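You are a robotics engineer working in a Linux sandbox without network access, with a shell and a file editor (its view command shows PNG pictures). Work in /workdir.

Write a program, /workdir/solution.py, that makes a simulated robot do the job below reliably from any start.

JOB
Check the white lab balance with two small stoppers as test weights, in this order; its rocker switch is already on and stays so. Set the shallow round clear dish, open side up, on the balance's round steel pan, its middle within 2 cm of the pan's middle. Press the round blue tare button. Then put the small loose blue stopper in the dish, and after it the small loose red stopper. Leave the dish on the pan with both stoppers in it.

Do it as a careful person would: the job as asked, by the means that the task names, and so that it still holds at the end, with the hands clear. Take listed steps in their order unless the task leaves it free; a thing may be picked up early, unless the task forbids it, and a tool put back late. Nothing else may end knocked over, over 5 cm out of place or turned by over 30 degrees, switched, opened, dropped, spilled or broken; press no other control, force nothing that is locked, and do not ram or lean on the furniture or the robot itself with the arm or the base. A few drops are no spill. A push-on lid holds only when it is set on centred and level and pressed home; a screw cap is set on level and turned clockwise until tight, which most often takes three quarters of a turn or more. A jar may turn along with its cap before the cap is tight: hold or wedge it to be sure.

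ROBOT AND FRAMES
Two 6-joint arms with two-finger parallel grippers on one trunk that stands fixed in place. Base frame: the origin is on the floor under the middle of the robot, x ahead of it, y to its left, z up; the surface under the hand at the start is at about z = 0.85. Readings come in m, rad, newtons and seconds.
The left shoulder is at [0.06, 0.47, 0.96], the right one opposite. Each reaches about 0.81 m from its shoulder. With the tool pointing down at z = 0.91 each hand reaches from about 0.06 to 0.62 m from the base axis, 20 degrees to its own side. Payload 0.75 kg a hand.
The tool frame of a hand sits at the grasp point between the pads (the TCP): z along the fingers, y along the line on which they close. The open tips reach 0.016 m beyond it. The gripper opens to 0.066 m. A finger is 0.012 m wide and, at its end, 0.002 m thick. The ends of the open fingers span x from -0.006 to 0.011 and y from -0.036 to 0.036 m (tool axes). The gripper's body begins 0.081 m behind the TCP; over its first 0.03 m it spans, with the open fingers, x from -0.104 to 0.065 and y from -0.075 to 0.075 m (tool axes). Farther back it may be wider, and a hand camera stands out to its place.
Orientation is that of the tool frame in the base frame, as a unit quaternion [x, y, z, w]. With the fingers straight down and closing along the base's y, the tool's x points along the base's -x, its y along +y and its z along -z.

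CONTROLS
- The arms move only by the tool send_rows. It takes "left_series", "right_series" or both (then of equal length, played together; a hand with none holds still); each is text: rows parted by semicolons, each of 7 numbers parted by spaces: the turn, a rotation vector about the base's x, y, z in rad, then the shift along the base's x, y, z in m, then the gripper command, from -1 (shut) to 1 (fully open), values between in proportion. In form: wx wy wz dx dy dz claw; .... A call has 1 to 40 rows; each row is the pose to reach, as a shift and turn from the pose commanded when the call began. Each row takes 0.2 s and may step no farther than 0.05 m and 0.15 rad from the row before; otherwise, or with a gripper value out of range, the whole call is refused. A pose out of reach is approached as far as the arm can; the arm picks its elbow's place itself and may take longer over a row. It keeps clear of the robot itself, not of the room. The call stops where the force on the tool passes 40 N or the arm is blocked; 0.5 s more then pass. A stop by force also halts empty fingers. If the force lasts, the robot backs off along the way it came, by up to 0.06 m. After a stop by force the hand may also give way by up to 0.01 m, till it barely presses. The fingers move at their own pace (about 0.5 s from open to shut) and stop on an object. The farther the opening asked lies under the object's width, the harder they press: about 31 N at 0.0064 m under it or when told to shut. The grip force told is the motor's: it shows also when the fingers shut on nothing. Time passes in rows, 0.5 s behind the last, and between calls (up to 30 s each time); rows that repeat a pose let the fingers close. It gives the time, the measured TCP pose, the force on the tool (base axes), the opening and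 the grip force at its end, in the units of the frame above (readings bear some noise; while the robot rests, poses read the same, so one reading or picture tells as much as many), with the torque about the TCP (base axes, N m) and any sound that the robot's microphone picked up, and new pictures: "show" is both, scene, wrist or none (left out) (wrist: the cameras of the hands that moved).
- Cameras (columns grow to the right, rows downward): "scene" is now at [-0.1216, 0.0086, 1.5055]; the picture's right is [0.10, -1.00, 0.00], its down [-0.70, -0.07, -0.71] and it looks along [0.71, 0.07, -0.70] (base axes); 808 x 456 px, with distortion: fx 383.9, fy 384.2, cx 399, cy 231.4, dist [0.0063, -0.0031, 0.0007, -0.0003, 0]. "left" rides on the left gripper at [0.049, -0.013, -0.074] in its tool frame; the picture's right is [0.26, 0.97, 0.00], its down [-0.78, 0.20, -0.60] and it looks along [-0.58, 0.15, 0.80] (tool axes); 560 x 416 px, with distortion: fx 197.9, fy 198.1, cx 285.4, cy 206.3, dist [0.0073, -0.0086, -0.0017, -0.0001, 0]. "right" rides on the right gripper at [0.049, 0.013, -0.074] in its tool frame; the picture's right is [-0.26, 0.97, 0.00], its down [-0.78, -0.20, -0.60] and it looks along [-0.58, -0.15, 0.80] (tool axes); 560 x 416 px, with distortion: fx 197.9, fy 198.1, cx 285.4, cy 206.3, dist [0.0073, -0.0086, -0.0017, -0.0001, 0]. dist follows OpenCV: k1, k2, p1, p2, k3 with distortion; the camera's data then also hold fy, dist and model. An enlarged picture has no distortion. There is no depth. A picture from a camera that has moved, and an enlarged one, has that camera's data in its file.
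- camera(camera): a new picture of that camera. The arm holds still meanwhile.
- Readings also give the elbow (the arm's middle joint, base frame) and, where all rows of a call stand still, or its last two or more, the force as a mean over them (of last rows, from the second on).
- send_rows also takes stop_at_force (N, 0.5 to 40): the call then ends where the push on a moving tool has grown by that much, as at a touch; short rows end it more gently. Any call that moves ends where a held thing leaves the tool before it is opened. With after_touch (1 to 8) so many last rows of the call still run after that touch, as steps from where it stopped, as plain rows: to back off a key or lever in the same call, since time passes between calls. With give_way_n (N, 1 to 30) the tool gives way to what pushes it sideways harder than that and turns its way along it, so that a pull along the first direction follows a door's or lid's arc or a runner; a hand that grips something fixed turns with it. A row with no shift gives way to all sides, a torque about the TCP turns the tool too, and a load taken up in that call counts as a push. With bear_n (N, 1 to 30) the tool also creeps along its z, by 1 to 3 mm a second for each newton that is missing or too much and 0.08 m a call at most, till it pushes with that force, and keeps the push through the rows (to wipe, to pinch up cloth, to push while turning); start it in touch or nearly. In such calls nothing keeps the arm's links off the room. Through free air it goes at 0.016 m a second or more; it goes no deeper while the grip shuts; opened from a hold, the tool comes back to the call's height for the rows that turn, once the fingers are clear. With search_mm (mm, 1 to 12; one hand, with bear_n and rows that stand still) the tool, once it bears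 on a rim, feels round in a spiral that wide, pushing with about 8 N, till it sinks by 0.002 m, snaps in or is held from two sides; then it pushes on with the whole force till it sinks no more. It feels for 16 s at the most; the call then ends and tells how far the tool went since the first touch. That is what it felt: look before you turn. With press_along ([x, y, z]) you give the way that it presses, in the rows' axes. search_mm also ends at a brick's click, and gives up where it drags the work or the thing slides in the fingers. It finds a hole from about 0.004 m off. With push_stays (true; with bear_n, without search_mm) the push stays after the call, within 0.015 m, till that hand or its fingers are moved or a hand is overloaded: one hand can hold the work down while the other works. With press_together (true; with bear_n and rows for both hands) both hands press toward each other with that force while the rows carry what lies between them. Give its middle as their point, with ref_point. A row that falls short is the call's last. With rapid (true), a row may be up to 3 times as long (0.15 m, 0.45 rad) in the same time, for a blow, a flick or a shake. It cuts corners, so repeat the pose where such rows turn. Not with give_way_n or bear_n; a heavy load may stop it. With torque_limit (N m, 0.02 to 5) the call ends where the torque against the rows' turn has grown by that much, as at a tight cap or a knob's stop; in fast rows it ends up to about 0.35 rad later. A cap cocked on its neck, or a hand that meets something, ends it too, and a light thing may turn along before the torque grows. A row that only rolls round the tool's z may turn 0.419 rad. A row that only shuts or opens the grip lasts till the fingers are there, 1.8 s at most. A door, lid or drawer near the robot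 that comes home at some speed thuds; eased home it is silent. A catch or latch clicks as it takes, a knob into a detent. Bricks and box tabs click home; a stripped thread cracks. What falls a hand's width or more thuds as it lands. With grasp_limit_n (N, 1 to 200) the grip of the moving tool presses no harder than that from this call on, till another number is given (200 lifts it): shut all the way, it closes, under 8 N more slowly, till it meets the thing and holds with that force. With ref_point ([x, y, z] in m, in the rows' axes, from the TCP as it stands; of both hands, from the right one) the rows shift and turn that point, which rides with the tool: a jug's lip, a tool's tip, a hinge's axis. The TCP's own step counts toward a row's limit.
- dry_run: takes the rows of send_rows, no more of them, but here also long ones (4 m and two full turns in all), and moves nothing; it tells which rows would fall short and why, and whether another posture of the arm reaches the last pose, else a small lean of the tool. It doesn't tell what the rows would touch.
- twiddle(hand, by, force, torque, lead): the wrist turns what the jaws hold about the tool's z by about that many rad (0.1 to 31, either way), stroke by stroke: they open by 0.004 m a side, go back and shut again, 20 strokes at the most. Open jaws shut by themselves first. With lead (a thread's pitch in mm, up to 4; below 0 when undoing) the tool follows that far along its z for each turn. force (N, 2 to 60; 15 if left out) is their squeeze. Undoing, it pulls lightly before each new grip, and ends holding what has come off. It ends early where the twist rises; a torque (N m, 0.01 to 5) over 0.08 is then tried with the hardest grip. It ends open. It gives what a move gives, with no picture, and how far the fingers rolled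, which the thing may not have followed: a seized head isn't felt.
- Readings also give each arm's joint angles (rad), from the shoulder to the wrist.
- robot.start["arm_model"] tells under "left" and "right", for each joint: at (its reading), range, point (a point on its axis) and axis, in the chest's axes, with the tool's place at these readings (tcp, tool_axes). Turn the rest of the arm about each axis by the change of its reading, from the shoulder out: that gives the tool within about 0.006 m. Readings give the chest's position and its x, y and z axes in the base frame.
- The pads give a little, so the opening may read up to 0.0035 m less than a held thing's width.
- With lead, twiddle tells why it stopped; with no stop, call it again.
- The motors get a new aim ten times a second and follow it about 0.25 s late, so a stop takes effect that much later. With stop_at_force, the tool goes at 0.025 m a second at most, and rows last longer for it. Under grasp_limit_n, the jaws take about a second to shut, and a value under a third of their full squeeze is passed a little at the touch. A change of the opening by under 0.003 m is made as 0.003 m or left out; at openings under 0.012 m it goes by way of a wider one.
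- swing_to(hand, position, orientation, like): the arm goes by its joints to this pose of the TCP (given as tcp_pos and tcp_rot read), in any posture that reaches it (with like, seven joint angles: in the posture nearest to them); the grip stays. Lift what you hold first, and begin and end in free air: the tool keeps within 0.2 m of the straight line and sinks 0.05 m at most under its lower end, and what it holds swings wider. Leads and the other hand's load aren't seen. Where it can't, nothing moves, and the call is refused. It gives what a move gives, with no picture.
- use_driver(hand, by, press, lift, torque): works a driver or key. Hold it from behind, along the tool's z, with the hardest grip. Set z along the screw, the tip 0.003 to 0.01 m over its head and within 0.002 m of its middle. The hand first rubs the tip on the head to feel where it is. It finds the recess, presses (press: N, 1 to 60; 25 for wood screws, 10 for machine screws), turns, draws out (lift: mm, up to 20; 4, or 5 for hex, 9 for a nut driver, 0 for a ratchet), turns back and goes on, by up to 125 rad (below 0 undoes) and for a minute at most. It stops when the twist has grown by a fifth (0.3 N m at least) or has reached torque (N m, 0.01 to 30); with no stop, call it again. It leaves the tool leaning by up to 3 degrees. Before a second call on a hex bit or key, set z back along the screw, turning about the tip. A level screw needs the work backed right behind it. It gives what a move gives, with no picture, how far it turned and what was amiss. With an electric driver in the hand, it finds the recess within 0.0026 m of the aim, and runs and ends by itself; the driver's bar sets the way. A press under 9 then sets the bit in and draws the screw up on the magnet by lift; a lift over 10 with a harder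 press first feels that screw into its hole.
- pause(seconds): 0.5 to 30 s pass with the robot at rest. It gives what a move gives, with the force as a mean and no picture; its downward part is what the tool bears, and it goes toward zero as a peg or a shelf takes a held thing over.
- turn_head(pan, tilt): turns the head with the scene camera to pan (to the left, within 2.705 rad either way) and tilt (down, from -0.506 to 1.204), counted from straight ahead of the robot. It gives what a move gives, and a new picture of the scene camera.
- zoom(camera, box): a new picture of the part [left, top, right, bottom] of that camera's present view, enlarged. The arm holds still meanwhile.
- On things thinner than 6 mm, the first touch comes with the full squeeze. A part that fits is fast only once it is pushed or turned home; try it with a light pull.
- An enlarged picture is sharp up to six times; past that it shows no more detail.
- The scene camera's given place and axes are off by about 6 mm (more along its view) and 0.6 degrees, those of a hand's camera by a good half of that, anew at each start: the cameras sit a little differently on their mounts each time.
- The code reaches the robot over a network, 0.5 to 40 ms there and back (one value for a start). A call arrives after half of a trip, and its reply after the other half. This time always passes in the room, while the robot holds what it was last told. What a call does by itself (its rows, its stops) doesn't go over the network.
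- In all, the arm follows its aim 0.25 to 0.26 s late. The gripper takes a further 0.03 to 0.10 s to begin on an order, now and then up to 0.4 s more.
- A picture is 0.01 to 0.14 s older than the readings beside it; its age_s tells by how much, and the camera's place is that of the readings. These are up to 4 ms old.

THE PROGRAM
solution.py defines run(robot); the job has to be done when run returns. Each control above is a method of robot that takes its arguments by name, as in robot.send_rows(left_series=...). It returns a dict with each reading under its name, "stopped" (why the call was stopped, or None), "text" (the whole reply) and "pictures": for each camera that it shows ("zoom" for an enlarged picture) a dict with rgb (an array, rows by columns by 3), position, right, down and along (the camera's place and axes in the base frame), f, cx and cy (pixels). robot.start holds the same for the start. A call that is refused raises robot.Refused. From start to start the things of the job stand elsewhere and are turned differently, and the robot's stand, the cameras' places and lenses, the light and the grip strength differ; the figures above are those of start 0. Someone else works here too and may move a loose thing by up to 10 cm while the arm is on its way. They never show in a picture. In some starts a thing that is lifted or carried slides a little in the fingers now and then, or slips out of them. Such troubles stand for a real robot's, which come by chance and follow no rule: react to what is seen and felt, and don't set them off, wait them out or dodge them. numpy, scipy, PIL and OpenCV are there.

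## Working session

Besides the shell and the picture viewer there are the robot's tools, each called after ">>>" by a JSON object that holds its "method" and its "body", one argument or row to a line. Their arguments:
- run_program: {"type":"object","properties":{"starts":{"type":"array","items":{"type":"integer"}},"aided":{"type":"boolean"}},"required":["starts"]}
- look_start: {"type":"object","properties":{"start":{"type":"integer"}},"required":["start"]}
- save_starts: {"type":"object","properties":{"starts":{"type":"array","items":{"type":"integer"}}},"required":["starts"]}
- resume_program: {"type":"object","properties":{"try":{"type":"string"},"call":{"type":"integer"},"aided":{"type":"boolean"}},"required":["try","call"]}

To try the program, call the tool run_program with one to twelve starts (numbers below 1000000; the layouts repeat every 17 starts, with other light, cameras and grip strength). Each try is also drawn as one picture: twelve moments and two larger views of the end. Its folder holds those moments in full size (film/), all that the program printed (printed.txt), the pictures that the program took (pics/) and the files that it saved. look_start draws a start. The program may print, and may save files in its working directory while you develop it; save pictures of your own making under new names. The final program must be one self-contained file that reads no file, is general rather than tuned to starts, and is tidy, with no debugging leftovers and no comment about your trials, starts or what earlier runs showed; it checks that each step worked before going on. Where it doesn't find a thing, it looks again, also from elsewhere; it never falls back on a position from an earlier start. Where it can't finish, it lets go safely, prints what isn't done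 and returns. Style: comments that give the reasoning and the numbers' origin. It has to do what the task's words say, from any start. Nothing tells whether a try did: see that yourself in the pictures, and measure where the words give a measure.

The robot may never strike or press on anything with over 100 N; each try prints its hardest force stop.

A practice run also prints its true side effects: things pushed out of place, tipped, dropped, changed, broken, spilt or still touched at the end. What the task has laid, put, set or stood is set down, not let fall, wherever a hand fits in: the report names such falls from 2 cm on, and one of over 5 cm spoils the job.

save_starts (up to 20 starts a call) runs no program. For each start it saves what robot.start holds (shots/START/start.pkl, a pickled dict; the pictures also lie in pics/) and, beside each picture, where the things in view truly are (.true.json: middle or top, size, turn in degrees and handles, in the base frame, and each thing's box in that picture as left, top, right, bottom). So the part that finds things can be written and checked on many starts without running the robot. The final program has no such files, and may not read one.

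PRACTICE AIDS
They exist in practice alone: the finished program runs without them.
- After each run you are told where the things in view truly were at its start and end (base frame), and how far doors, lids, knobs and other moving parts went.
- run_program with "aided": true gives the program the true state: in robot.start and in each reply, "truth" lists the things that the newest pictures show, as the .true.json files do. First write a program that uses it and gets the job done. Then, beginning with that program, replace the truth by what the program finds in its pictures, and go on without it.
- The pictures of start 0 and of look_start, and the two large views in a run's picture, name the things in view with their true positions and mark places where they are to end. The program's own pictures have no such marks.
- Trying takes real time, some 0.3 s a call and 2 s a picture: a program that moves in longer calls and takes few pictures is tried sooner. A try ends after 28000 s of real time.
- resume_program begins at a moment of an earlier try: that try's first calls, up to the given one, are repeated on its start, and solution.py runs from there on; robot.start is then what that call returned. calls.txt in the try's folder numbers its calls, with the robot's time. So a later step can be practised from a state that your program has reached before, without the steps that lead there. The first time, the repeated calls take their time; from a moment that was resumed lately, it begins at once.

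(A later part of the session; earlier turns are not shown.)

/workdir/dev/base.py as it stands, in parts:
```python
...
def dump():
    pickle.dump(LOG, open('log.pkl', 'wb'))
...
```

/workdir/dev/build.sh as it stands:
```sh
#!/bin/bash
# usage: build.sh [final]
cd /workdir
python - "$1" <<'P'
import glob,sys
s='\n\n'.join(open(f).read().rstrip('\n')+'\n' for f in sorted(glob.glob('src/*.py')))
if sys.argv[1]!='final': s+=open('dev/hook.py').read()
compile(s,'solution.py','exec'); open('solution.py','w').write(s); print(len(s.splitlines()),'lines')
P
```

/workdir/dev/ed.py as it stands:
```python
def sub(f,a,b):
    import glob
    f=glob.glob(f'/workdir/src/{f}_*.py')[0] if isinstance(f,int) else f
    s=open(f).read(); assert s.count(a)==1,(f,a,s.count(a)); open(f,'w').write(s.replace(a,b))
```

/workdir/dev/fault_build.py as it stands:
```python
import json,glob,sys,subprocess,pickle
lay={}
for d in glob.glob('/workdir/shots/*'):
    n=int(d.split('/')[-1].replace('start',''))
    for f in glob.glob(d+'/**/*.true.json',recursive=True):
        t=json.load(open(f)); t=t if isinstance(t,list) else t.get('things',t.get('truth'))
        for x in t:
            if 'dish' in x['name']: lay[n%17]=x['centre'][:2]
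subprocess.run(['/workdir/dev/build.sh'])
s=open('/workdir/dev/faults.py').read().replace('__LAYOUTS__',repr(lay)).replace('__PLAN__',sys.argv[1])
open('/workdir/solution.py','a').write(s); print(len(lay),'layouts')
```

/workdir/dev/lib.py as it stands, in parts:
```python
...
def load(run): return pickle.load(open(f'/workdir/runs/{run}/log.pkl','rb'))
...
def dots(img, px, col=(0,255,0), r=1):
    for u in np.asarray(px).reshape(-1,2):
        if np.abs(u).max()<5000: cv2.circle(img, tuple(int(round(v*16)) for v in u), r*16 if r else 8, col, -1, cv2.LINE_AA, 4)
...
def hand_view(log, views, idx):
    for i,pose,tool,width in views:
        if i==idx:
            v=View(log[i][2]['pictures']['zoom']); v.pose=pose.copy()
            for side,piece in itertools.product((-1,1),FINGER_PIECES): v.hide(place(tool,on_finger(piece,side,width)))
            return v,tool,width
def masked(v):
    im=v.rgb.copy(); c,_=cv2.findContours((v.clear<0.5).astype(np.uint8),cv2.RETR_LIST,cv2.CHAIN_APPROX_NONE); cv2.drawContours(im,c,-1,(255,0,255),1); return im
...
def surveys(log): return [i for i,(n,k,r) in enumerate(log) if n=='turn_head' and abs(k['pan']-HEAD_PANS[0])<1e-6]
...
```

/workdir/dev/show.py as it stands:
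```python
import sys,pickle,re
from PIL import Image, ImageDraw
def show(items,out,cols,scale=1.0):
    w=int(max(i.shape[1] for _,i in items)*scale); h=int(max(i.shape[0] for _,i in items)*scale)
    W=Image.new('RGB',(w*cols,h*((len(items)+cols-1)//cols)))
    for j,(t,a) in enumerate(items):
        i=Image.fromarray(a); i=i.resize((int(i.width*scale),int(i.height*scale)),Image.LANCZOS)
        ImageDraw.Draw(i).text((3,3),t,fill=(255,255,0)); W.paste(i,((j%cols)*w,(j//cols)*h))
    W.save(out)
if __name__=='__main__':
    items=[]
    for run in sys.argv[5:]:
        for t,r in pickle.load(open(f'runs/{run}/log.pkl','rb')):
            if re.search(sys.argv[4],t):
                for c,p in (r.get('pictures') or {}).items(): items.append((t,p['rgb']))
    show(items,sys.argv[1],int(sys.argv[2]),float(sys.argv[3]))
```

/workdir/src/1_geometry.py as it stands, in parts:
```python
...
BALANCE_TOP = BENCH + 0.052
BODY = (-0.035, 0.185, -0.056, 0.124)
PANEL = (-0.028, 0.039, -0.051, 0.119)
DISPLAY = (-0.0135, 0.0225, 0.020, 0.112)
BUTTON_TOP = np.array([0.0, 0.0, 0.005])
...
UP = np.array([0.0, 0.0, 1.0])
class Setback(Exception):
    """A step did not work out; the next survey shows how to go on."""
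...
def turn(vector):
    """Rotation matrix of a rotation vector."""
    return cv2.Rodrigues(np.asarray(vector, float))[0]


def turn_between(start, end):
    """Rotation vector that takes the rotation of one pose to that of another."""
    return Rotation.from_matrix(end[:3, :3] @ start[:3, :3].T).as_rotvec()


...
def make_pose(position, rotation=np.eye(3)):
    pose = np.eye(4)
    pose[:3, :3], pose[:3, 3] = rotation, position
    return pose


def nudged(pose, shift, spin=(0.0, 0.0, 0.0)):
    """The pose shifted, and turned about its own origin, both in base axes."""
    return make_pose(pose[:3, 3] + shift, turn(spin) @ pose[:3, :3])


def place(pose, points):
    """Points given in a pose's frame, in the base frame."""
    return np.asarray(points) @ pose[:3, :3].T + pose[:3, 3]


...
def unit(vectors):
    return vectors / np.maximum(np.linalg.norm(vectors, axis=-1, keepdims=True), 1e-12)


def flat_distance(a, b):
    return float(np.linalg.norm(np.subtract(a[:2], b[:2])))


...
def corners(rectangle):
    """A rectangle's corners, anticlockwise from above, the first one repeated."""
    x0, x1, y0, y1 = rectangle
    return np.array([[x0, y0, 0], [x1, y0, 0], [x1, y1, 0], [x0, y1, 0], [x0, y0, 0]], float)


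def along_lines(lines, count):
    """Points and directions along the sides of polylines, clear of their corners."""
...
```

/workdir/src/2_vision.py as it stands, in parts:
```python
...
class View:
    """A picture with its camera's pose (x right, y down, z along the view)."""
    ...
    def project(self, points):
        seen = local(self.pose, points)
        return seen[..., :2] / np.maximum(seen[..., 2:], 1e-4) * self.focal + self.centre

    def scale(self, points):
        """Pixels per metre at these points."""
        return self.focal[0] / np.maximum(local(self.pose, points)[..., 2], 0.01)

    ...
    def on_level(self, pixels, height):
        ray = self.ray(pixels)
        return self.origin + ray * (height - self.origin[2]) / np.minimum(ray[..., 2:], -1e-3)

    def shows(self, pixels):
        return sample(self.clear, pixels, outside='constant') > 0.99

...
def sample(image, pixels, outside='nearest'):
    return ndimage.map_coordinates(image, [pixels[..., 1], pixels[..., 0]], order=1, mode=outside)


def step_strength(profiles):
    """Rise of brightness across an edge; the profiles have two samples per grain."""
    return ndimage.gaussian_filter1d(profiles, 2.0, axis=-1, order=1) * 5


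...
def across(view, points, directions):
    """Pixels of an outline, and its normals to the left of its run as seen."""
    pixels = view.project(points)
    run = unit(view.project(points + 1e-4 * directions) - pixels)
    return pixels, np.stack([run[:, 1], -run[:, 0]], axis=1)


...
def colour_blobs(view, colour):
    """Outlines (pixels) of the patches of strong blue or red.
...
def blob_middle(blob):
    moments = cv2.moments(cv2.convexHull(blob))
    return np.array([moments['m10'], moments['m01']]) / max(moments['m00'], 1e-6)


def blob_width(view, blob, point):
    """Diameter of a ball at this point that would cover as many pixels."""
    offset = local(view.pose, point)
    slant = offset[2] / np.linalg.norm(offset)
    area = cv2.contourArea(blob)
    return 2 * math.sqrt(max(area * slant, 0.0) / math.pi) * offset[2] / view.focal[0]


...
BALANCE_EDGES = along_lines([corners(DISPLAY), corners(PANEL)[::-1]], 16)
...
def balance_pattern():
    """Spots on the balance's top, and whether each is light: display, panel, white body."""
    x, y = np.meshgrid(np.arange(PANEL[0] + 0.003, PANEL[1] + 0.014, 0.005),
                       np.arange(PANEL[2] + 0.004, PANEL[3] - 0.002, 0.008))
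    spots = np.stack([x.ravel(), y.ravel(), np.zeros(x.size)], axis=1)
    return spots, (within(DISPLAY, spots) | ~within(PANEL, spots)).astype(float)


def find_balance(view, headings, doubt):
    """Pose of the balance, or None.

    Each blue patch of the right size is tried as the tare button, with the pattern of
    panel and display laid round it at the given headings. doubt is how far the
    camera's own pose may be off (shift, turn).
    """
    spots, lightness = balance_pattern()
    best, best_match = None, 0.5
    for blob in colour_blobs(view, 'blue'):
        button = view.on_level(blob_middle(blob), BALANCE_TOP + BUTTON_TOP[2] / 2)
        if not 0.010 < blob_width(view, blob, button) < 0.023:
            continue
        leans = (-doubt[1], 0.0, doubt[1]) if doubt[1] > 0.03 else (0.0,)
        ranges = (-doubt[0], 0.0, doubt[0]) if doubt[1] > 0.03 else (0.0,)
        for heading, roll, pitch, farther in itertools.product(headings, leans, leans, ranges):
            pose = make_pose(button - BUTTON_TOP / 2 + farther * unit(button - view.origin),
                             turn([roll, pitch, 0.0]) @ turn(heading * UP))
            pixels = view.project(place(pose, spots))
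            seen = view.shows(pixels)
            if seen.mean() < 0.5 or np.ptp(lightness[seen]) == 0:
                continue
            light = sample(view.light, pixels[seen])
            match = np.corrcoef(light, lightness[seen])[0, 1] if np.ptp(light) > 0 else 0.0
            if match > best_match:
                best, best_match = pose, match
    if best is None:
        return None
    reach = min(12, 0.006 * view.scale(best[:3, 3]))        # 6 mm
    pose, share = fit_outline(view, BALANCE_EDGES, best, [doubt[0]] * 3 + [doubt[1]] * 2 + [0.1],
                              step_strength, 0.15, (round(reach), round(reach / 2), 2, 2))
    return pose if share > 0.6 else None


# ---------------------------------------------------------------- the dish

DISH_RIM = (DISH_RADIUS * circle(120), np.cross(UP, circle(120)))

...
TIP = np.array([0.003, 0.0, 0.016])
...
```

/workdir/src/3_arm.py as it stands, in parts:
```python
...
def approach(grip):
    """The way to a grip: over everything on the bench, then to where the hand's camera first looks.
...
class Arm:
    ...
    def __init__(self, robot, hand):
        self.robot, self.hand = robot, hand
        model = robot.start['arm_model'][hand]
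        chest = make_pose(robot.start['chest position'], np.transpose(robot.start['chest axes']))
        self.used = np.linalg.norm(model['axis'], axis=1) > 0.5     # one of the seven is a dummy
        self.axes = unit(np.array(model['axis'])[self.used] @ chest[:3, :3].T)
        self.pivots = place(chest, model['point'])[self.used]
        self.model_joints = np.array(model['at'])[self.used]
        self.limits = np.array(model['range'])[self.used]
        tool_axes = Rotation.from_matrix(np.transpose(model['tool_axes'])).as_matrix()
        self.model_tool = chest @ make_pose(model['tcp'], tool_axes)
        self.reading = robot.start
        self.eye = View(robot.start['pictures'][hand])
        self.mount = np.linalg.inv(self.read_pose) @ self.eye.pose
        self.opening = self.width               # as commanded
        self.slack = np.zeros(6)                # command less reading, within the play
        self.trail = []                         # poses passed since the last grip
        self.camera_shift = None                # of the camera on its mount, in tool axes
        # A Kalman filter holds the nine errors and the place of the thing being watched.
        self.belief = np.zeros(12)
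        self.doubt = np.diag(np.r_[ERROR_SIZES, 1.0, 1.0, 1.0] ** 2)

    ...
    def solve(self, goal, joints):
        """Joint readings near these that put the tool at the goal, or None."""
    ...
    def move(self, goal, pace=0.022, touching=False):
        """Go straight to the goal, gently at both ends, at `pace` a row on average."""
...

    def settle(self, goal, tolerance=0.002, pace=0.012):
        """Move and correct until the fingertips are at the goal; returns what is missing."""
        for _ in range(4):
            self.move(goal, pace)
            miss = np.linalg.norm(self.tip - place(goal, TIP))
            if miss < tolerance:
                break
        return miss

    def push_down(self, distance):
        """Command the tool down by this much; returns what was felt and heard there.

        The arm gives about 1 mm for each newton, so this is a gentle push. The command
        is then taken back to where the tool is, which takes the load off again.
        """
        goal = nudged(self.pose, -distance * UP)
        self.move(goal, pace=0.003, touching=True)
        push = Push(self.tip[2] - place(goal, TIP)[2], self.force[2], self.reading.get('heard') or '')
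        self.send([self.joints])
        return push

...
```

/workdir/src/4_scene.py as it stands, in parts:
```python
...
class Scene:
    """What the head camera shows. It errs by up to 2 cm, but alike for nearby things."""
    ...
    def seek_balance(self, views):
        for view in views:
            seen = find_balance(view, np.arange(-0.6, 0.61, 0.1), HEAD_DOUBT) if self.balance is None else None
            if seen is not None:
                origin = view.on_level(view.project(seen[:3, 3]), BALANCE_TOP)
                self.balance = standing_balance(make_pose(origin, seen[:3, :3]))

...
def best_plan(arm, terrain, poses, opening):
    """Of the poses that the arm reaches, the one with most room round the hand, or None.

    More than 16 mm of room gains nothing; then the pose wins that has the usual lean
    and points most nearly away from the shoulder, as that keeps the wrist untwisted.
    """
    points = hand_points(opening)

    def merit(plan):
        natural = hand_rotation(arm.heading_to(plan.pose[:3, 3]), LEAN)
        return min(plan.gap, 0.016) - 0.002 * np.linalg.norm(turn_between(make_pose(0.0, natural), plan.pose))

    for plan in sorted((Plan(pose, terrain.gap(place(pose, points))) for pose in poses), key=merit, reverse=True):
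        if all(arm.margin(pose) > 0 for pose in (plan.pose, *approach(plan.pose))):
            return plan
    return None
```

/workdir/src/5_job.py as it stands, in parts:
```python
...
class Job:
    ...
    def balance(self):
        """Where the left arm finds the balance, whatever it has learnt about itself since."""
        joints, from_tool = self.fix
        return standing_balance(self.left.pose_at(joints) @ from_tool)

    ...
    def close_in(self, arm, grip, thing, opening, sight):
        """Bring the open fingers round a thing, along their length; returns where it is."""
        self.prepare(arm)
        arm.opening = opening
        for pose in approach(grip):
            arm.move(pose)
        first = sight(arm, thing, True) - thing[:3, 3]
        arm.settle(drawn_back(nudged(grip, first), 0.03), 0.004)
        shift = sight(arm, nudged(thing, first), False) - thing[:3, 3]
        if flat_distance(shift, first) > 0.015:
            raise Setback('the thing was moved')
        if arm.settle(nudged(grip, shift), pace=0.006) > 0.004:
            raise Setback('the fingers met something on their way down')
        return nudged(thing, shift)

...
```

View /tmp/a.png

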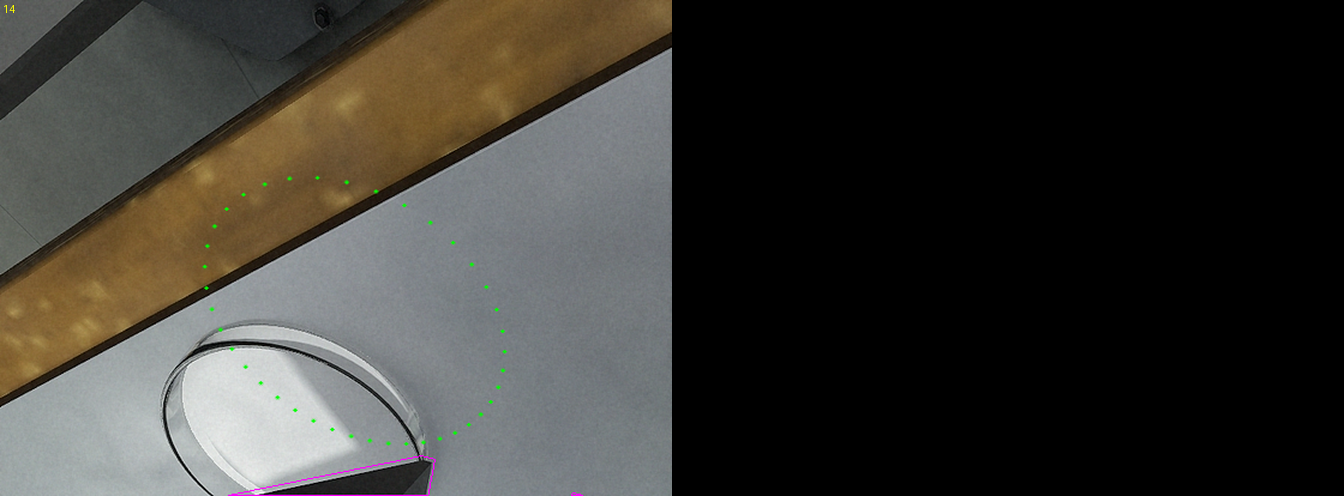

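```bash
cd /workdir && cat > /tmp/t5.py <<'P'
exec(open('/workdir/dev/lib.py').read())
log,views=load('013_start7')
items=[]
fo=fit_outline
def f2(view,outline,guess,*a):
    p,sh=fo(view,outline,guess,*a); print('guess',guess[:3,3],guess[:3,2],'->',p[:3,3],p[:3,2],sh); G.append(guess); return p,sh
fit_outline=f2
for i in (11,22):
    G=[]
    v,tool,w=hand_view(log,views,i); im=masked(v)
    p=find_balance(v,0.02+np.arange(-0.21,0.22,0.07),(0.015,0.07))
    dots(im,v.project(place(G[0],BALANCE_EDGES[0])),(255,0,0)); dots(im,v.project(place(p,BALANCE_EDGES[0]))); items.append((str(i),im))
show(items,'/tmp/a.png',2,1.5)
P
python /tmp/t5.py
```

```text
guess [0.5077 0.2292 0.902 ] [0. 0. 1.] -> [0.5095 0.2284 0.8978] [ 0.0244 -0.0131  0.9996] 0.859375
guess [0.5484 0.1932 0.902 ] [-0.0699  0.0699  0.9951] -> [0.5512 0.1918 0.8983] [-0.1113  0.0626  0.9918] 1.0
```

View /tmp/a.png

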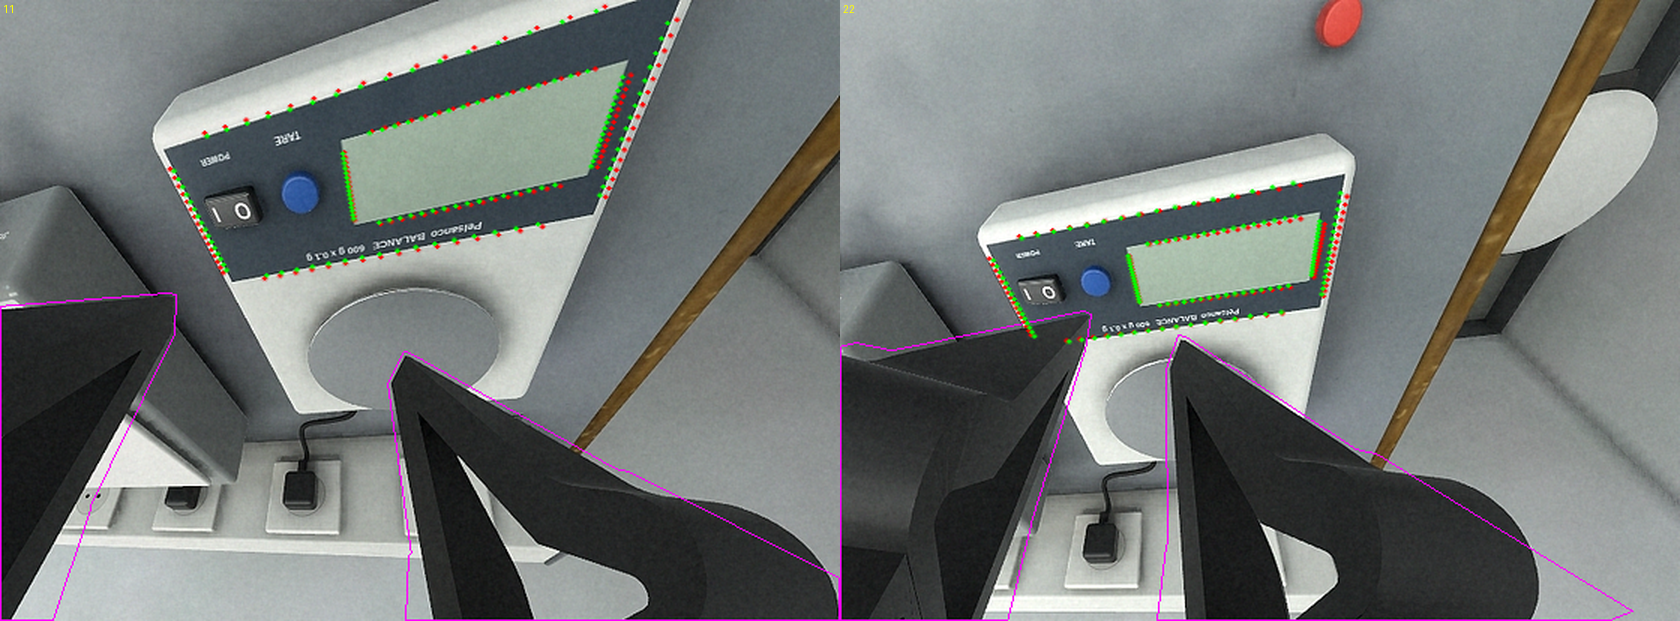

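```bash
cd /workdir && cat > dev/collect.py <<'P'
# collects the hand's balance sightings of all runs
exec(open('/workdir/dev/lib.py').read())
import re,os
out=[]
for d in sorted(glob.glob('/workdir/runs/*')):
    run=d.split('/')[-1]
    if run<'008' or not os.path.exists(d+'/notes.txt'): continue
    log,views=load(run)
    for l in open(d+'/notes.txt'):
        m=re.match(r'\[(\d+) \S+\] learn seen \[(.*?)\] n \[(.*?)\] -> \[(.*?)\]',l)
        if m:
            p=np.array(m.group(4).split(),float)
            if abs(p[2]-BALANCE_TOP)<0.003:
                v,tool,w=hand_view(log,views,int(m.group(1))-1)
                v.light=v.light.astype(np.float16); v.clear=v.clear.astype(np.uint8)
                out.append((run,int(m.group(1))-1,dict(v.__dict__,light=None),np.array(m.group(2).split(),float),np.array(m.group(3).split(),float)))
pickle.dump(out,open('/tmp/bal.pkl','wb')); print(len(out))
P
python dev/collect.py; cat > /tmp/t6.py <<'P'
exec(open('/workdir/dev/lib.py').read())
data=pickle.load(open('/tmp/bal.pkl','rb'))
def mk(d):
    v=View.__new__(View); v.__dict__.update(d); v.light=np.log(v.rgb.astype(np.float32).mean(axis=2)+12); v.clear=v.clear.astype(np.float32); return v
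fo=fit_outline; S=[]
def f2(*a):
    p,sh=fo(*a); S.append((sh,p)); return p,sh
fit_outline=f2
shares=[];bad=0;t=time.time()
for run,i,d,p0,n0 in data:
    v=mk(d); res=[]
    for off in (-0.023,0.0,0.023):
        S.clear(); p=find_balance(v,off+np.arange(-0.21,0.22,0.07),(0.015,0.07))
        res.append((max(s for s,_ in S) if S else 0,None if p is None else p[:3,2]))
    sp=max(np.linalg.norm(n-n0) if n is not None else 9 for _,n in res); shares+=[s for s,_ in res]
    if sp>0.01: bad+=1; print(run,i,n0,[(round(float(s),2),None if n is None else n[:2].round(3).tolist()) for s,n in res])
print(bad,len(data),np.percentile(shares,[0,2,5,10,25,50]),(time.time()-t)/len(data)/3)
P
python /tmp/t6.py
```

```text
93
008_start3 11 [ 0.028 -0.004  1.   ] [(0.96, [0.061, -0.031]), (0.96, [0.064, -0.032]), (0.97, [0.064, -0.031])]
009_start7 11 [ 0.024 -0.014  1.   ] [(0.58, None), (0.84, [0.023, -0.015]), (0.84, [0.026, -0.014])]
013_start7 11 [ 0.15  -0.074  0.986] [(0.84, [0.024, -0.013]), (0.59, None), (0.88, [0.025, -0.013])]
013_start7 22 [-0.111  0.062  0.992] [(0.64, [0.023, -0.02]), (1.0, [-0.11, 0.062]), (0.99, [-0.109, 0.062])]
4 93 [0.5827 0.8359 0.8738 0.8891 0.9531 0.9688] 0.09156931087534914
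```

```bash
cd /workdir && python - <<'P'
exec(open('dev/ed.py').read())
s=open('src/2_vision.py').read()
a=s.index("    spots, lightness = balance_pattern()\n    best, best_match"); b=s.index("# ---------------------------------------------------------------- the dish")
s=s[:a]+'''    spots, lightness = balance_pattern()
    signs = (-1, 0, 1) if doubt[1] > 0.03 else (0,)         # the head's small errors need no search
    candidates = []
    for blob in colour_blobs(view, 'blue'):
        button = view.on_level(blob_middle(blob), BALANCE_TOP + BUTTON_TOP[2] / 2)
        if not 0.010 < blob_width(view, blob, button) < 0.023:
            continue
        for heading, roll, pitch, farther in itertools.product(headings, signs, signs, signs):
            pose = make_pose(button - BUTTON_TOP / 2 + farther * doubt[0] * unit(button - view.origin),
                             turn([roll * doubt[1], pitch * doubt[1], 0.0]) @ turn(heading * UP))
            pixels = view.project(place(pose, spots))
            seen = view.shows(pixels)
            light = sample(view.light, pixels[seen])
            if seen.mean() > 0.5 and np.ptp(lightness[seen]) > 0 and np.ptp(light) > 0:
                candidates.append((np.corrcoef(light, lightness[seen])[0, 1], pose))
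    # From one start alone the outline can catch on the wrong edges, so the best few compete.
    spread = [doubt[0]] * 3 + [doubt[1]] * 2 + [0.1]
    best, best_share = None, 0.7
    for match, start in sorted(candidates, key=lambda candidate: -candidate[0])[:10]:
        if match < 0.5 or best_share > 0.93:
            break
        reach = round(min(12, 0.006 * view.scale(start[:3, 3])))        # 6 mm
        pose, share = fit_outline(view, BALANCE_EDGES, start, spread, step_strength, 0.15,
                                  (reach, reach, reach // 2, 2, 2))
        if share > best_share:
            best, best_share = pose, share
    return best


'''+s[b:]
open('src/2_vision.py','w').write(s)
P
python /tmp/t6.py; cat > /tmp/t7.py <<'P'
exec(open('/tmp/t6.py').read().split('shares=[]')[0])
items=[]
for run,i,d,p0,n0 in data:
    if (run,i) in (('008_start3',11),('013_start7',11)):
        v=mk(d); S.clear(); p=find_balance(v,np.arange(-0.21,0.22,0.07),(0.015,0.07)); print([(round(float(s),2),q[:2,2].round(3).tolist()) for s,q in S])
        im=cv2.resize(v.rgb,None,fx=2,fy=2,interpolation=cv2.INTER_CUBIC); dots(im,v.project(place(p,BALANCE_EDGES[0]))*2+0.5); items.append((run,im[:480]))
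show(items,'/tmp/a.png',1,1.0)
P
python /tmp/t7.py; grep learn runs/008_start3/notes.txt | cut -c1-150 | head -6
```

```text
008_start3 11 [ 0.028 -0.004  1.   ] [(0.96, [0.062, -0.031]), (0.97, [0.063, -0.031]), (0.95, [0.062, -0.031])]
013_start7 11 [ 0.15  -0.074  0.986] [(0.87, [0.025, -0.013]), (0.87, [0.024, -0.012]), (0.86, [0.026, -0.014])]
2 93 [0.8594 0.895  0.9295 0.943  0.9597 0.9688] 0.10141158189397559
[(0.97, [0.063, -0.031])]
[(0.61, [0.152, -0.074]), (0.84, [0.025, -0.015]), (0.85, [0.025, -0.015]), (0.87, [0.024, -0.012]), (0.6, [0.149, -0.074]), (0.87, [0.026, -0.012]), (0.58, [0.147, -0.082]), (0.84, [0.026, -0.012]), (0.84, [0.025, -0.012]), (0.61, [0.151, -0.073])]
[12 15s] learn seen [0.5089 0.2307 0.894 ] n [ 0.028 -0.004  1.   ] -> [0.5134 0.2262 0.902 ] belief [  7  -9  -8  -3 -10 -17   0   0   0]
[15 20s] learn seen [0.305  0.0558 0.8672] n [-0.006  0.014  1.   ] -> [0.3042 0.057  0.8627] belief [  6 -12  -1  -4 -10 -18   0   0  -2]
[17 22s] learn seen [0.3051 0.0548 0.8664] n [0.001 0.008 1.   ] -> [0.3059 0.0551 0.8628] belief [  5   1  -4  -4 -13 -20   0   0  -1]
[38 52s] learn seen [0.512  0.2284 0.8978] n [ 0.044 -0.035  0.998] -> [0.5214 0.2196 0.902 ] belief [  7   0 -16   6 -41 -24   0   0  -3]
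[42 56s] learn seen [0.521  0.2203 0.9024] n [ 0.005 -0.005  1.   ] -> [0.5218 0.2185 0.9021] belief [  8   1 -18   8 -45 -25   0   0  -3]
[58 80s] learn seen [ 0.4452 -0.0992  0.8676] n [0. 0. 1.] -> [ 0.4474 -0.0993  0.8632] belief [  4  13 -23  11 -47 -31   0   0  -2]
```

View /tmp/a.png

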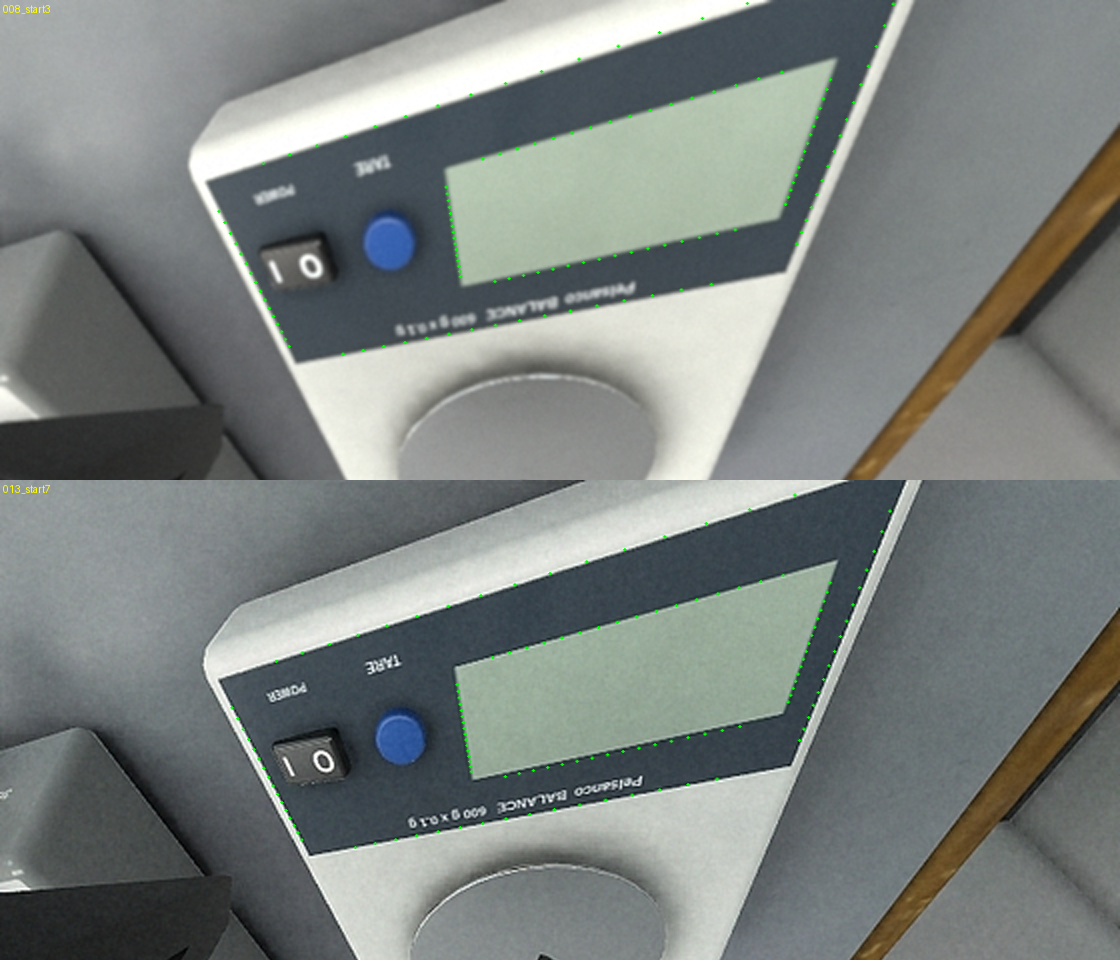

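```bash
cd /workdir && cat > /tmp/t8.py <<'P'
exec(open('/tmp/t6.py').read().split('shares=[]')[0])
items=[]
for run,i,d,p0,n0 in data:
    if (run,i) in (('008_start3',11),('013_start7',11),('013_start7',22)):
        v=mk(d); S.clear(); p=find_balance(v,np.arange(-0.21,0.22,0.07),(0.015,0.07))
        px,nr=across(v,place(p,BALANCE_EDGES[0]),BALANCE_EDGES[1]@p[:3,:3].T)
        st=np.arange(-12,12.01,0.5); pr=sample(v.light,px[:,None]+st[:,None]*nr[:,None]); r=step_strength(pr)
        print(run,i,v.focal,v.centre,v.scale(p[:3,3])); print(st[r.argmax(1)].reshape(8,16)); 
        if (run,i)==('013_start7',11):
            im=cv2.resize(v.rgb,None,fx=3,fy=3,interpolation=cv2.INTER_CUBIC); dots(im,px*3+1,(255,0,0),2); cv2.imwrite('/tmp/a.png',im[:650,280:1400,::-1])
P
python /tmp/t8.py
```

```text
008_start3 11 [243.4 243.4] [190.6 273. ] 1558.3229958172162
[[ 0.5  0.   0.5  0.   0.   0.   0.   0.   0.   0.   0.  -0.5 -0.5 -0.5 -0.5 -0.5]
 [ 1.   1.   0.5  1.   0.5  0.5  0.5  0.5  0.5  0.5  0.5  0.5  0.5  0.5  0.5  0.5]
 [ 0.5  0.5  0.5  0.5  0.5  0.   0.   0.   0.   0.5  0.   0.   0.   0.   0.   0. ]
 [ 0.5  0.   0.   0.   0.   0.   0.  -0.5 -0.5 -0.5 -0.5 -0.5 -0.5 -0.5 -1.  -1. ]
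 [ 0.   0.   0.  -0.5 -0.5 -0.5 -1.  -1.  -1.  -1.5 -1.5 -2.  -2.  -2.  -2.5 -8. ]
 [ 1.   1.   0.5  0.5  0.5  0.5  0.5  0.5  0.   0.   0.   0.   0.   0.   0.   0. ]
 [ 0.5  0.5  0.5  0.5  0.5  0.5  0.5  0.5  0.5  0.5  0.5  0.5  0.5  0.   0.   0. ]
 [ 0.5  0.5  0.5  0.5  0.   0.   0.   0.   0.   0.  -0.5 -0.5 -0.5 -0.5 -0.5 -0.5]]
013_start7 11 [236.6 236.6] [200.  265.3] 1539.5651146869607
[[ 0.   0.   0.   0.   0.   0.   0.   0.   0.   0.   0.   0.   0.   0.   0.   0. ]
 [ 2.   2.   2.   1.5  1.5  1.5  1.5  1.5  2.   2.   2.   2.   1.5  2.   2.   1.5]
 [ 0.5  0.5  0.5  0.5  0.5  0.5  0.5  0.5  0.5  0.   0.5  0.5  0.5  0.   0.   0. ]
 [ 0.   0.   0.   0.  -0.5  0.  -0.5  0.  -0.5 -0.5 -0.5 -0.5 -0.5 -0.5 -0.5 -0.5]
 [ 0.   0.   0.   0.  -0.5 -0.5 -0.5 -0.5 -0.5 -0.5 -0.5 -0.5 -1.  -1.  -1.  -1. ]
 [ 2.   1.5  2.   1.5  1.5  1.5  1.5  1.5  1.5  1.   1.   1.   1.   1.   1.   1. ]
 [ 0.5  0.5  0.5  0.5  0.5  0.  -7.5  0.   0.   0.5  0.   0.   0.   0.   0.   0.5]
 [ 0.   0.5  0.   0.5  0.   0.   0.   0.   0.   0.   0.   0.   0.   0.   0.   0. ]]
013_start7 22 [236.6 236.6] [200.7 265.3] 1225.5991974849615
[[ 0.   0.   0.   0.   0.   0.   0.   0.   0.   0.   0.   0.   0.   0.   0.   0. ]
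 [ 1.   1.   1.   1.   1.   1.   1.   1.   1.   1.   1.   1.   1.5  1.5  1.   1. ]
 [ 0.5  0.5  0.5  0.5  0.5  0.5  0.5  0.5  0.5  0.5  0.5  0.5  0.5  0.5  0.5  0.5]
 [ 0.   0.   0.   0.   0.   0.   0.   0.   0.  -0.5  0.  -0.5  0.  -0.5 -0.5 -0.5]
 [ 0.   0.   0.   0.   0.   0.   0.   0.  -0.5 -0.5 -0.5 -0.5 -0.5 -0.5 -0.5 -0.5]
 [ 1.   1.   1.   0.5  0.5  0.5  0.5  0.5  0.5  0.5  0.5  0.5  0.5  0.5  0.5  0. ]
 [ 0.5  0.5  0.5  0.5  0.5  0.5  0.5  0.5  0.5  0.5  0.5  0.5  0.5  0.   7.5 -1. ]
 [ 2.  -6.5  4.   0.5  0.5  0.   0.   0.5  0.   0.   0.   0.   0.   0.  -0.5 -0.5]]
```

View /tmp/a.png

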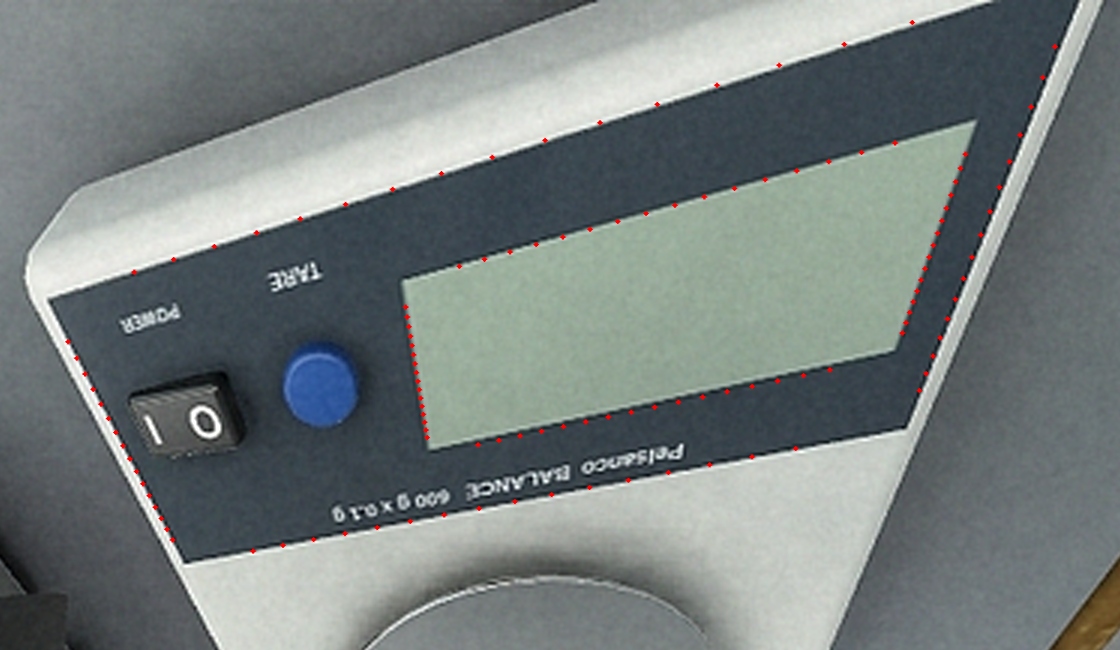

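```bash
cd /workdir && cat > /tmp/t9.py <<'P'
exec(open('/tmp/t6.py').read().split('shares=[]')[0])
from scipy.optimize import least_squares
obs=[]
for run,i,d,p0,n0 in data[::2]:
    v=mk(d); p=find_balance(v,np.arange(-0.21,0.22,0.07),(0.015,0.07))
    px,nr=across(v,place(p,BALANCE_EDGES[0]),BALANCE_EDGES[1]@p[:3,:3].T)
    st=np.arange(-8,8.01,0.5); r=step_strength(sample(v.light,px[:,None]+st[:,None]*nr[:,None]))[:,3:-3]
    k=np.clip(r.argmax(1),1,r.shape[1]-2); a,b,c=(r[np.arange(len(k)),k+j] for j in (-1,0,1)); off=st[3:-3][k]+0.25*np.clip((a-c)/(a-2*b+c-1e-9),-1,1)
    ok=v.shows(px+3*nr)&v.shows(px-3*nr)&(b>0.15)&(np.abs(off)<3.5)
    v.rgb=v.light=v.clear=None
    obs.append([v,p,px+off[:,None]*nr,nr,ok,np.zeros(6)])
def res(o,ch,dims):
    v,p,e,nr,ok,_=o
    pts=along_lines([corners(np.add(DISPLAY,dims[:4]))+dims[8]*UP,corners(np.add(PANEL,dims[4:8]))[::-1]],16)[0]
    return ((v.project(place(nudged(p,ch[:3],ch[3:]),pts))-e)*nr).sum(1)[ok]
dims=np.zeros(9)
for useh in (0,1):
  dims=np.zeros(9)
  for it in range(4):
    H=np.eye(9)/0.0003**2*3; g=H@dims; tot=[]
    if not useh: H[8,8]=1e14
    for o in obs:
        for _ in range(2):
            r=res(o,o[5],dims); w=1/(1+r**2); A=np.stack([res(o,o[5]+d,dims)-r for d in np.eye(6)*1e-5],1)/1e-5
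            o[5]=o[5]-np.linalg.solve(A.T*w@A,A.T*w@r)
        r=res(o,o[5],dims); B=np.stack([res(o,o[5],dims+d)-r for d in np.eye(9)*1e-5],1)/1e-5
        B=B-A@np.linalg.solve(A.T*w@A,A.T*w@B); H+=B.T*w@B; g+=B.T*w@r; tot+=list(r)
    dims=dims-np.linalg.solve(H,g); print(useh,(dims*1000).round(2),np.median(np.abs(tot)))
  print('mean pose change',np.mean([o[5] for o in obs],0)*1000, np.std([o[5] for o in obs],0)*1000)
P
python /tmp/t9.py
```

```text
0 [-0.09 -0.69 -0.33 -0.14  0.51  0.27  0.09  0.38 -0.  ] 0.39939307060866325
0 [-0.09 -0.73 -0.35 -0.16  0.54  0.28  0.1   0.4  -0.  ] 0.10263964359932035
0 [-0.09 -0.73 -0.35 -0.16  0.54  0.28  0.1   0.41 -0.  ] 0.09844359230579805
0 [-0.09 -0.73 -0.35 -0.16  0.54  0.28  0.1   0.41 -0.  ] 0.09796772068529475
mean pose change [-0.5125  0.374   0.4096 -9.1626 -4.477  -8.683 ] [0.0652 0.0276 0.0781 1.4971 3.8179 1.0321]
1 [-0.07 -0.64 -0.35 -0.1   0.49  0.23  0.1   0.35 -0.13] 0.400117157817826
1 [-0.07 -0.69 -0.36 -0.13  0.52  0.25  0.11  0.38 -0.09] 0.10318488836200043
1 [-0.07 -0.7  -0.36 -0.13  0.52  0.25  0.11  0.38 -0.09] 0.09972528510204126
1 [-0.07 -0.7  -0.36 -0.13  0.52  0.25  0.11  0.38 -0.09] 0.09938746715030936
mean pose change [-0.5009  0.3819  0.4333 -9.1324 -4.4204 -8.6708] [0.0662 0.0283 0.0798 1.4881 3.8213 1.0347]
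```

```bash
cd /workdir && python - <<'P'
exec(open('dev/ed.py').read())
sub(1,"PANEL = (-0.028, 0.039, -0.051, 0.119)","PANEL = (-0.0275, 0.0393, -0.0509, 0.1194)")
sub(1,"DISPLAY = (-0.0135, 0.0225, 0.020, 0.112)","DISPLAY = (-0.0136, 0.0218, 0.0197, 0.1118)")
P
python /tmp/t6.py | tail -1 ; cat > dev/settles.py <<'P'
import re,glob,sys,numpy as np
seqs=[]
for f in sorted(glob.glob('/workdir/runs/*/notes.txt')):
    if f.split('/')[-2]<sys.argv[1]: continue
    cur=[];key=None
    for l in open(f):
        m=re.match(r'\[(\d+) \S+\] move (\w) to \[(.*?)\] err \[(.*?)\]',l)
        if m:
            if m.group(3)!=key: cur=[]
            key=m.group(3); cur.append(np.array(m.group(4).split(),float))
        elif ('set_opening 0.0 ' in l or 'close_in SETBACK the fingers' in l) and cur and float(key.split()[2])<0.93:
            seqs.append((f.split('/')[-2],cur)); cur=[]; key=None
        elif 'learn' in l: cur=[]; key=None
print(len(seqs),np.bincount([len(c) for _,c in seqs]))
for k in range(4):
    e=np.array([c[k] for _,c in seqs if len(c)>k])
    if len(e): print(k,len(e),'mean',e.mean(0).round(1),'sd',e.std(0).round(1),'norm pct',np.percentile(np.linalg.norm(e,axis=1),[25,50,75,95,100]).round(1))
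for r,c in seqs:
    if len(c)>=4: print(r,[x.tolist() for x in c])
P
python dev/settles.py 009
```

```text
49 93 [0.9688 0.9852 1.     1.     1.     1.    ] 0.09298453877903655
91 [ 0 48 22 13  8]
0 91 mean [ 0.2 -0.1 -0.4] sd [1.2 1.3 1.9] norm pct [1.4 2.  2.7 5.  6.9]
1 43 mean [ 0.4 -0.4 -0.2] sd [1.1 1.4 1.8] norm pct [1.3 2.  2.8 5.3 5.9]
2 21 mean [-0.2  0.1 -0.7] sd [0.9 1.5 1.4] norm pct [1.1 1.5 3.1 4.1 5. ]
3 8 mean [-0.4 -0.  -0. ] sd [1.1 2.1 2. ] norm pct [1.8 2.7 3.2 5.  5.6]
010_start0 [[2.3, -0.8, 4.1], [1.3, 1.4, 1.8], [-1.2, -2.7, 0.8], [-0.6, -1.5, -0.9]]
010_start15 [[-1.2, 2.5, -2.6], [1.5, -0.2, 1.8], [-2.0, 2.2, -2.8], [0.7, -0.9, 2.1]]
010_start4 [[-1.4, 2.6, -5.3], [1.7, -0.3, -2.2], [-1.1, 0.8, -3.1], [-0.5, -0.8, 1.4]]
010_start4 [[-1.4, -2.6, -3.4], [-2.6, 1.2, -3.6], [1.6, -1.2, 0.5], [-1.9, 1.7, -1.5]]
011_start1 [[1.6, -1.3, 0.7], [-1.8, 3.9, -4.0], [1.9, -3.7, 2.8], [-1.0, 2.1, -3.0]]
011_start2 [[0.2, -3.1, 0.3], [0.6, -3.6, 1.3], [-0.5, 2.3, -3.4], [-0.3, 2.6, -1.4]]
012_start13 [[-0.5, -1.5, -1.7], [0.9, -1.9, 0.3], [0.8, 1.4, -1.2], [-1.1, 0.4, -0.3]]
013_start7 [[1.6, -0.7, 1.2], [0.4, -2.5, 1.1], [-1.4, 1.8, -2.5], [1.8, -4.0, 3.5]]
```

```bash
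cd /workdir && python - <<'P'
exec(open('dev/ed.py').read())
s=open('src/3_arm.py').read()
a=s.index("    def settle("); b=s.index("    def push_down(")
s=s[:a]+'''    def settle(self, goal, tolerance=0.002, pace=0.012):
        """Move and correct until the fingertips are at the goal.

        Friction scatters each stop by about 2 mm, so every further try is content with
        a little less. Tips that stay too high twice running are resting on something.
        """
        too_high = 0
        for attempt in range(6):
            self.move(goal, pace)
            miss = self.tip - place(goal, TIP)
            if np.linalg.norm(miss) < tolerance + 0.0005 * attempt:
                return
            too_high = too_high + 1 if miss[2] > tolerance + 0.002 else 0
            if too_high == 2:
                break
        raise Setback(f'something is in the {self.hand} hand\\'s way')

'''+s[b:]
open('src/3_arm.py','w').write(s)
sub(3,"""        self.trail = []                         # poses passed since the last grip
""","""        self.trail = []                         # poses passed since the last grip
        self.tried = []                         # poses of all grips attempted
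""")
sub(5,"""        if arm.settle(nudged(grip, shift), pace=0.006) > 0.004:
            raise Setback('the fingers met something on their way down')
""","""        arm.settle(nudged(grip, shift), pace=0.006)
""")
sub(5,"""        arm.opening = opening
        for pose in approach(grip):""","""        arm.opening = opening
        arm.tried.append(grip)
        for pose in approach(grip):""")
sub(4,'''    and points most nearly away from the shoulder, as that keeps the wrist untwisted.
''','''    and points most nearly away from the shoulder, as that keeps the wrist untwisted.
    A grip like an earlier one at the same place loses 10 mm, so that a second attempt
    looks from elsewhere; but a pose without room never beats one with room.
''')
sub(4,'''        return min(plan.gap, 0.016) - 0.002 * np.linalg.norm(turn_between(make_pose(0.0, natural), plan.pose))
''','''        twist = np.linalg.norm(turn_between(make_pose(0.0, natural), plan.pose))
        repeats = sum(flat_distance(old[:3, 3], plan.pose[:3, 3]) < 0.025
                      and np.linalg.norm(turn_between(old, plan.pose)) < 0.5 for old in arm.tried)
        return plan.gap > 0, min(plan.gap, 0.016) - 0.002 * twist - 0.01 * repeats
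''')
sub(2,"best, best_share = None, 0.7\n    for match","best, best_share = None, 0.75\n    for match")
P
cat > /tmp/t10.py <<'P'
exec(open('/workdir/dev/lib.py').read())
fo=fit_outline; S=[]
def f2(v,o,*a):
    p,sh=fo(v,o,*a)
    if o is BALANCE_EDGES: S.append(round(float(sh),2))
    return p,sh
fit_outline=f2
for d in sorted(glob.glob('/workdir/runs/01[0-3]*')):
    run=d.split('/')[-1]; log,views=load(run); out=[]
    for i in surveys(log)[:4]:
        S.clear(); s=Scene.__new__(Scene); s.balance=None
        s.seek_balance([View(log[i+k][2]['pictures']['zoom']) for k in (1,2)]); out.append(list(S))
    print(run,out,np.degrees(math.atan2(s.balance[1,0],s.balance[0,0])).round(1))
P
python /tmp/t10.py
```

```text
010_start0 [[1.0], [1.0], [1.0], [1.0]] -0.5
010_start12 [[1.0], [1.0], [1.0], [1.0]] -0.4
010_start15 [[1.0], [1.0], [1.0], [1.0]] -0.4
010_start16 [[1.0], [1.0], [1.0], [1.0]] -0.7
010_start4 [[1.0], [1.0], [1.0], [1.0]] -0.1
010_start5 [[1.0], [1.0], [1.0], [1.0]] 0.2
011_start1 [[1.0], [1.0], [1.0], [1.0]] -0.5
011_start2 [[1.0], [1.0], [1.0], [1.0]] 0.1
011_start6 [[1.0], [1.0], [1.0], [1.0]] -0.7
011_start9 [[1.0], [0.97], [1.0], [1.0]] 0.0
012_start11 [[1.0], [0.98], [1.0], [1.0]] -0.1
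012_start13 [[1.0], [1.0], [1.0], [1.0]] -0.9
012_start3 [[1.0], [1.0], [1.0], [1.0]] -0.1
012_start8 [[1.0], [0.98], [0.98], [0.98]] 0.9
013_start10 [[1.0], [1.0], [1.0], [1.0]] -0.2
013_start14 [[1.0], [1.0], [1.0], [1.0]] -0.4
013_start7 [[1.0], [1.0], [1.0], [1.0]] -0.6
013_start8 [[1.0], [1.0], [1.0], [1.0]] 0.9
```

```bash
cd /workdir && python dev/fault_build.py "{
7:[('drop',1,'g[0]>0.55',0.28),('drop',4,'g[0]>0.55',0.4)],
5:[('abort',2,'g[0]>0.55',0.9),('drop',3,'g[0]>0.55',0.45),('drop',5,'g[0]>0.55',0.7)],
16:[('drop',1,'g[0]>0.55',0.34),('drop',3,'g[0]>0.55',0.55)]}"
```

```text
1413 lines
17 layouts
```

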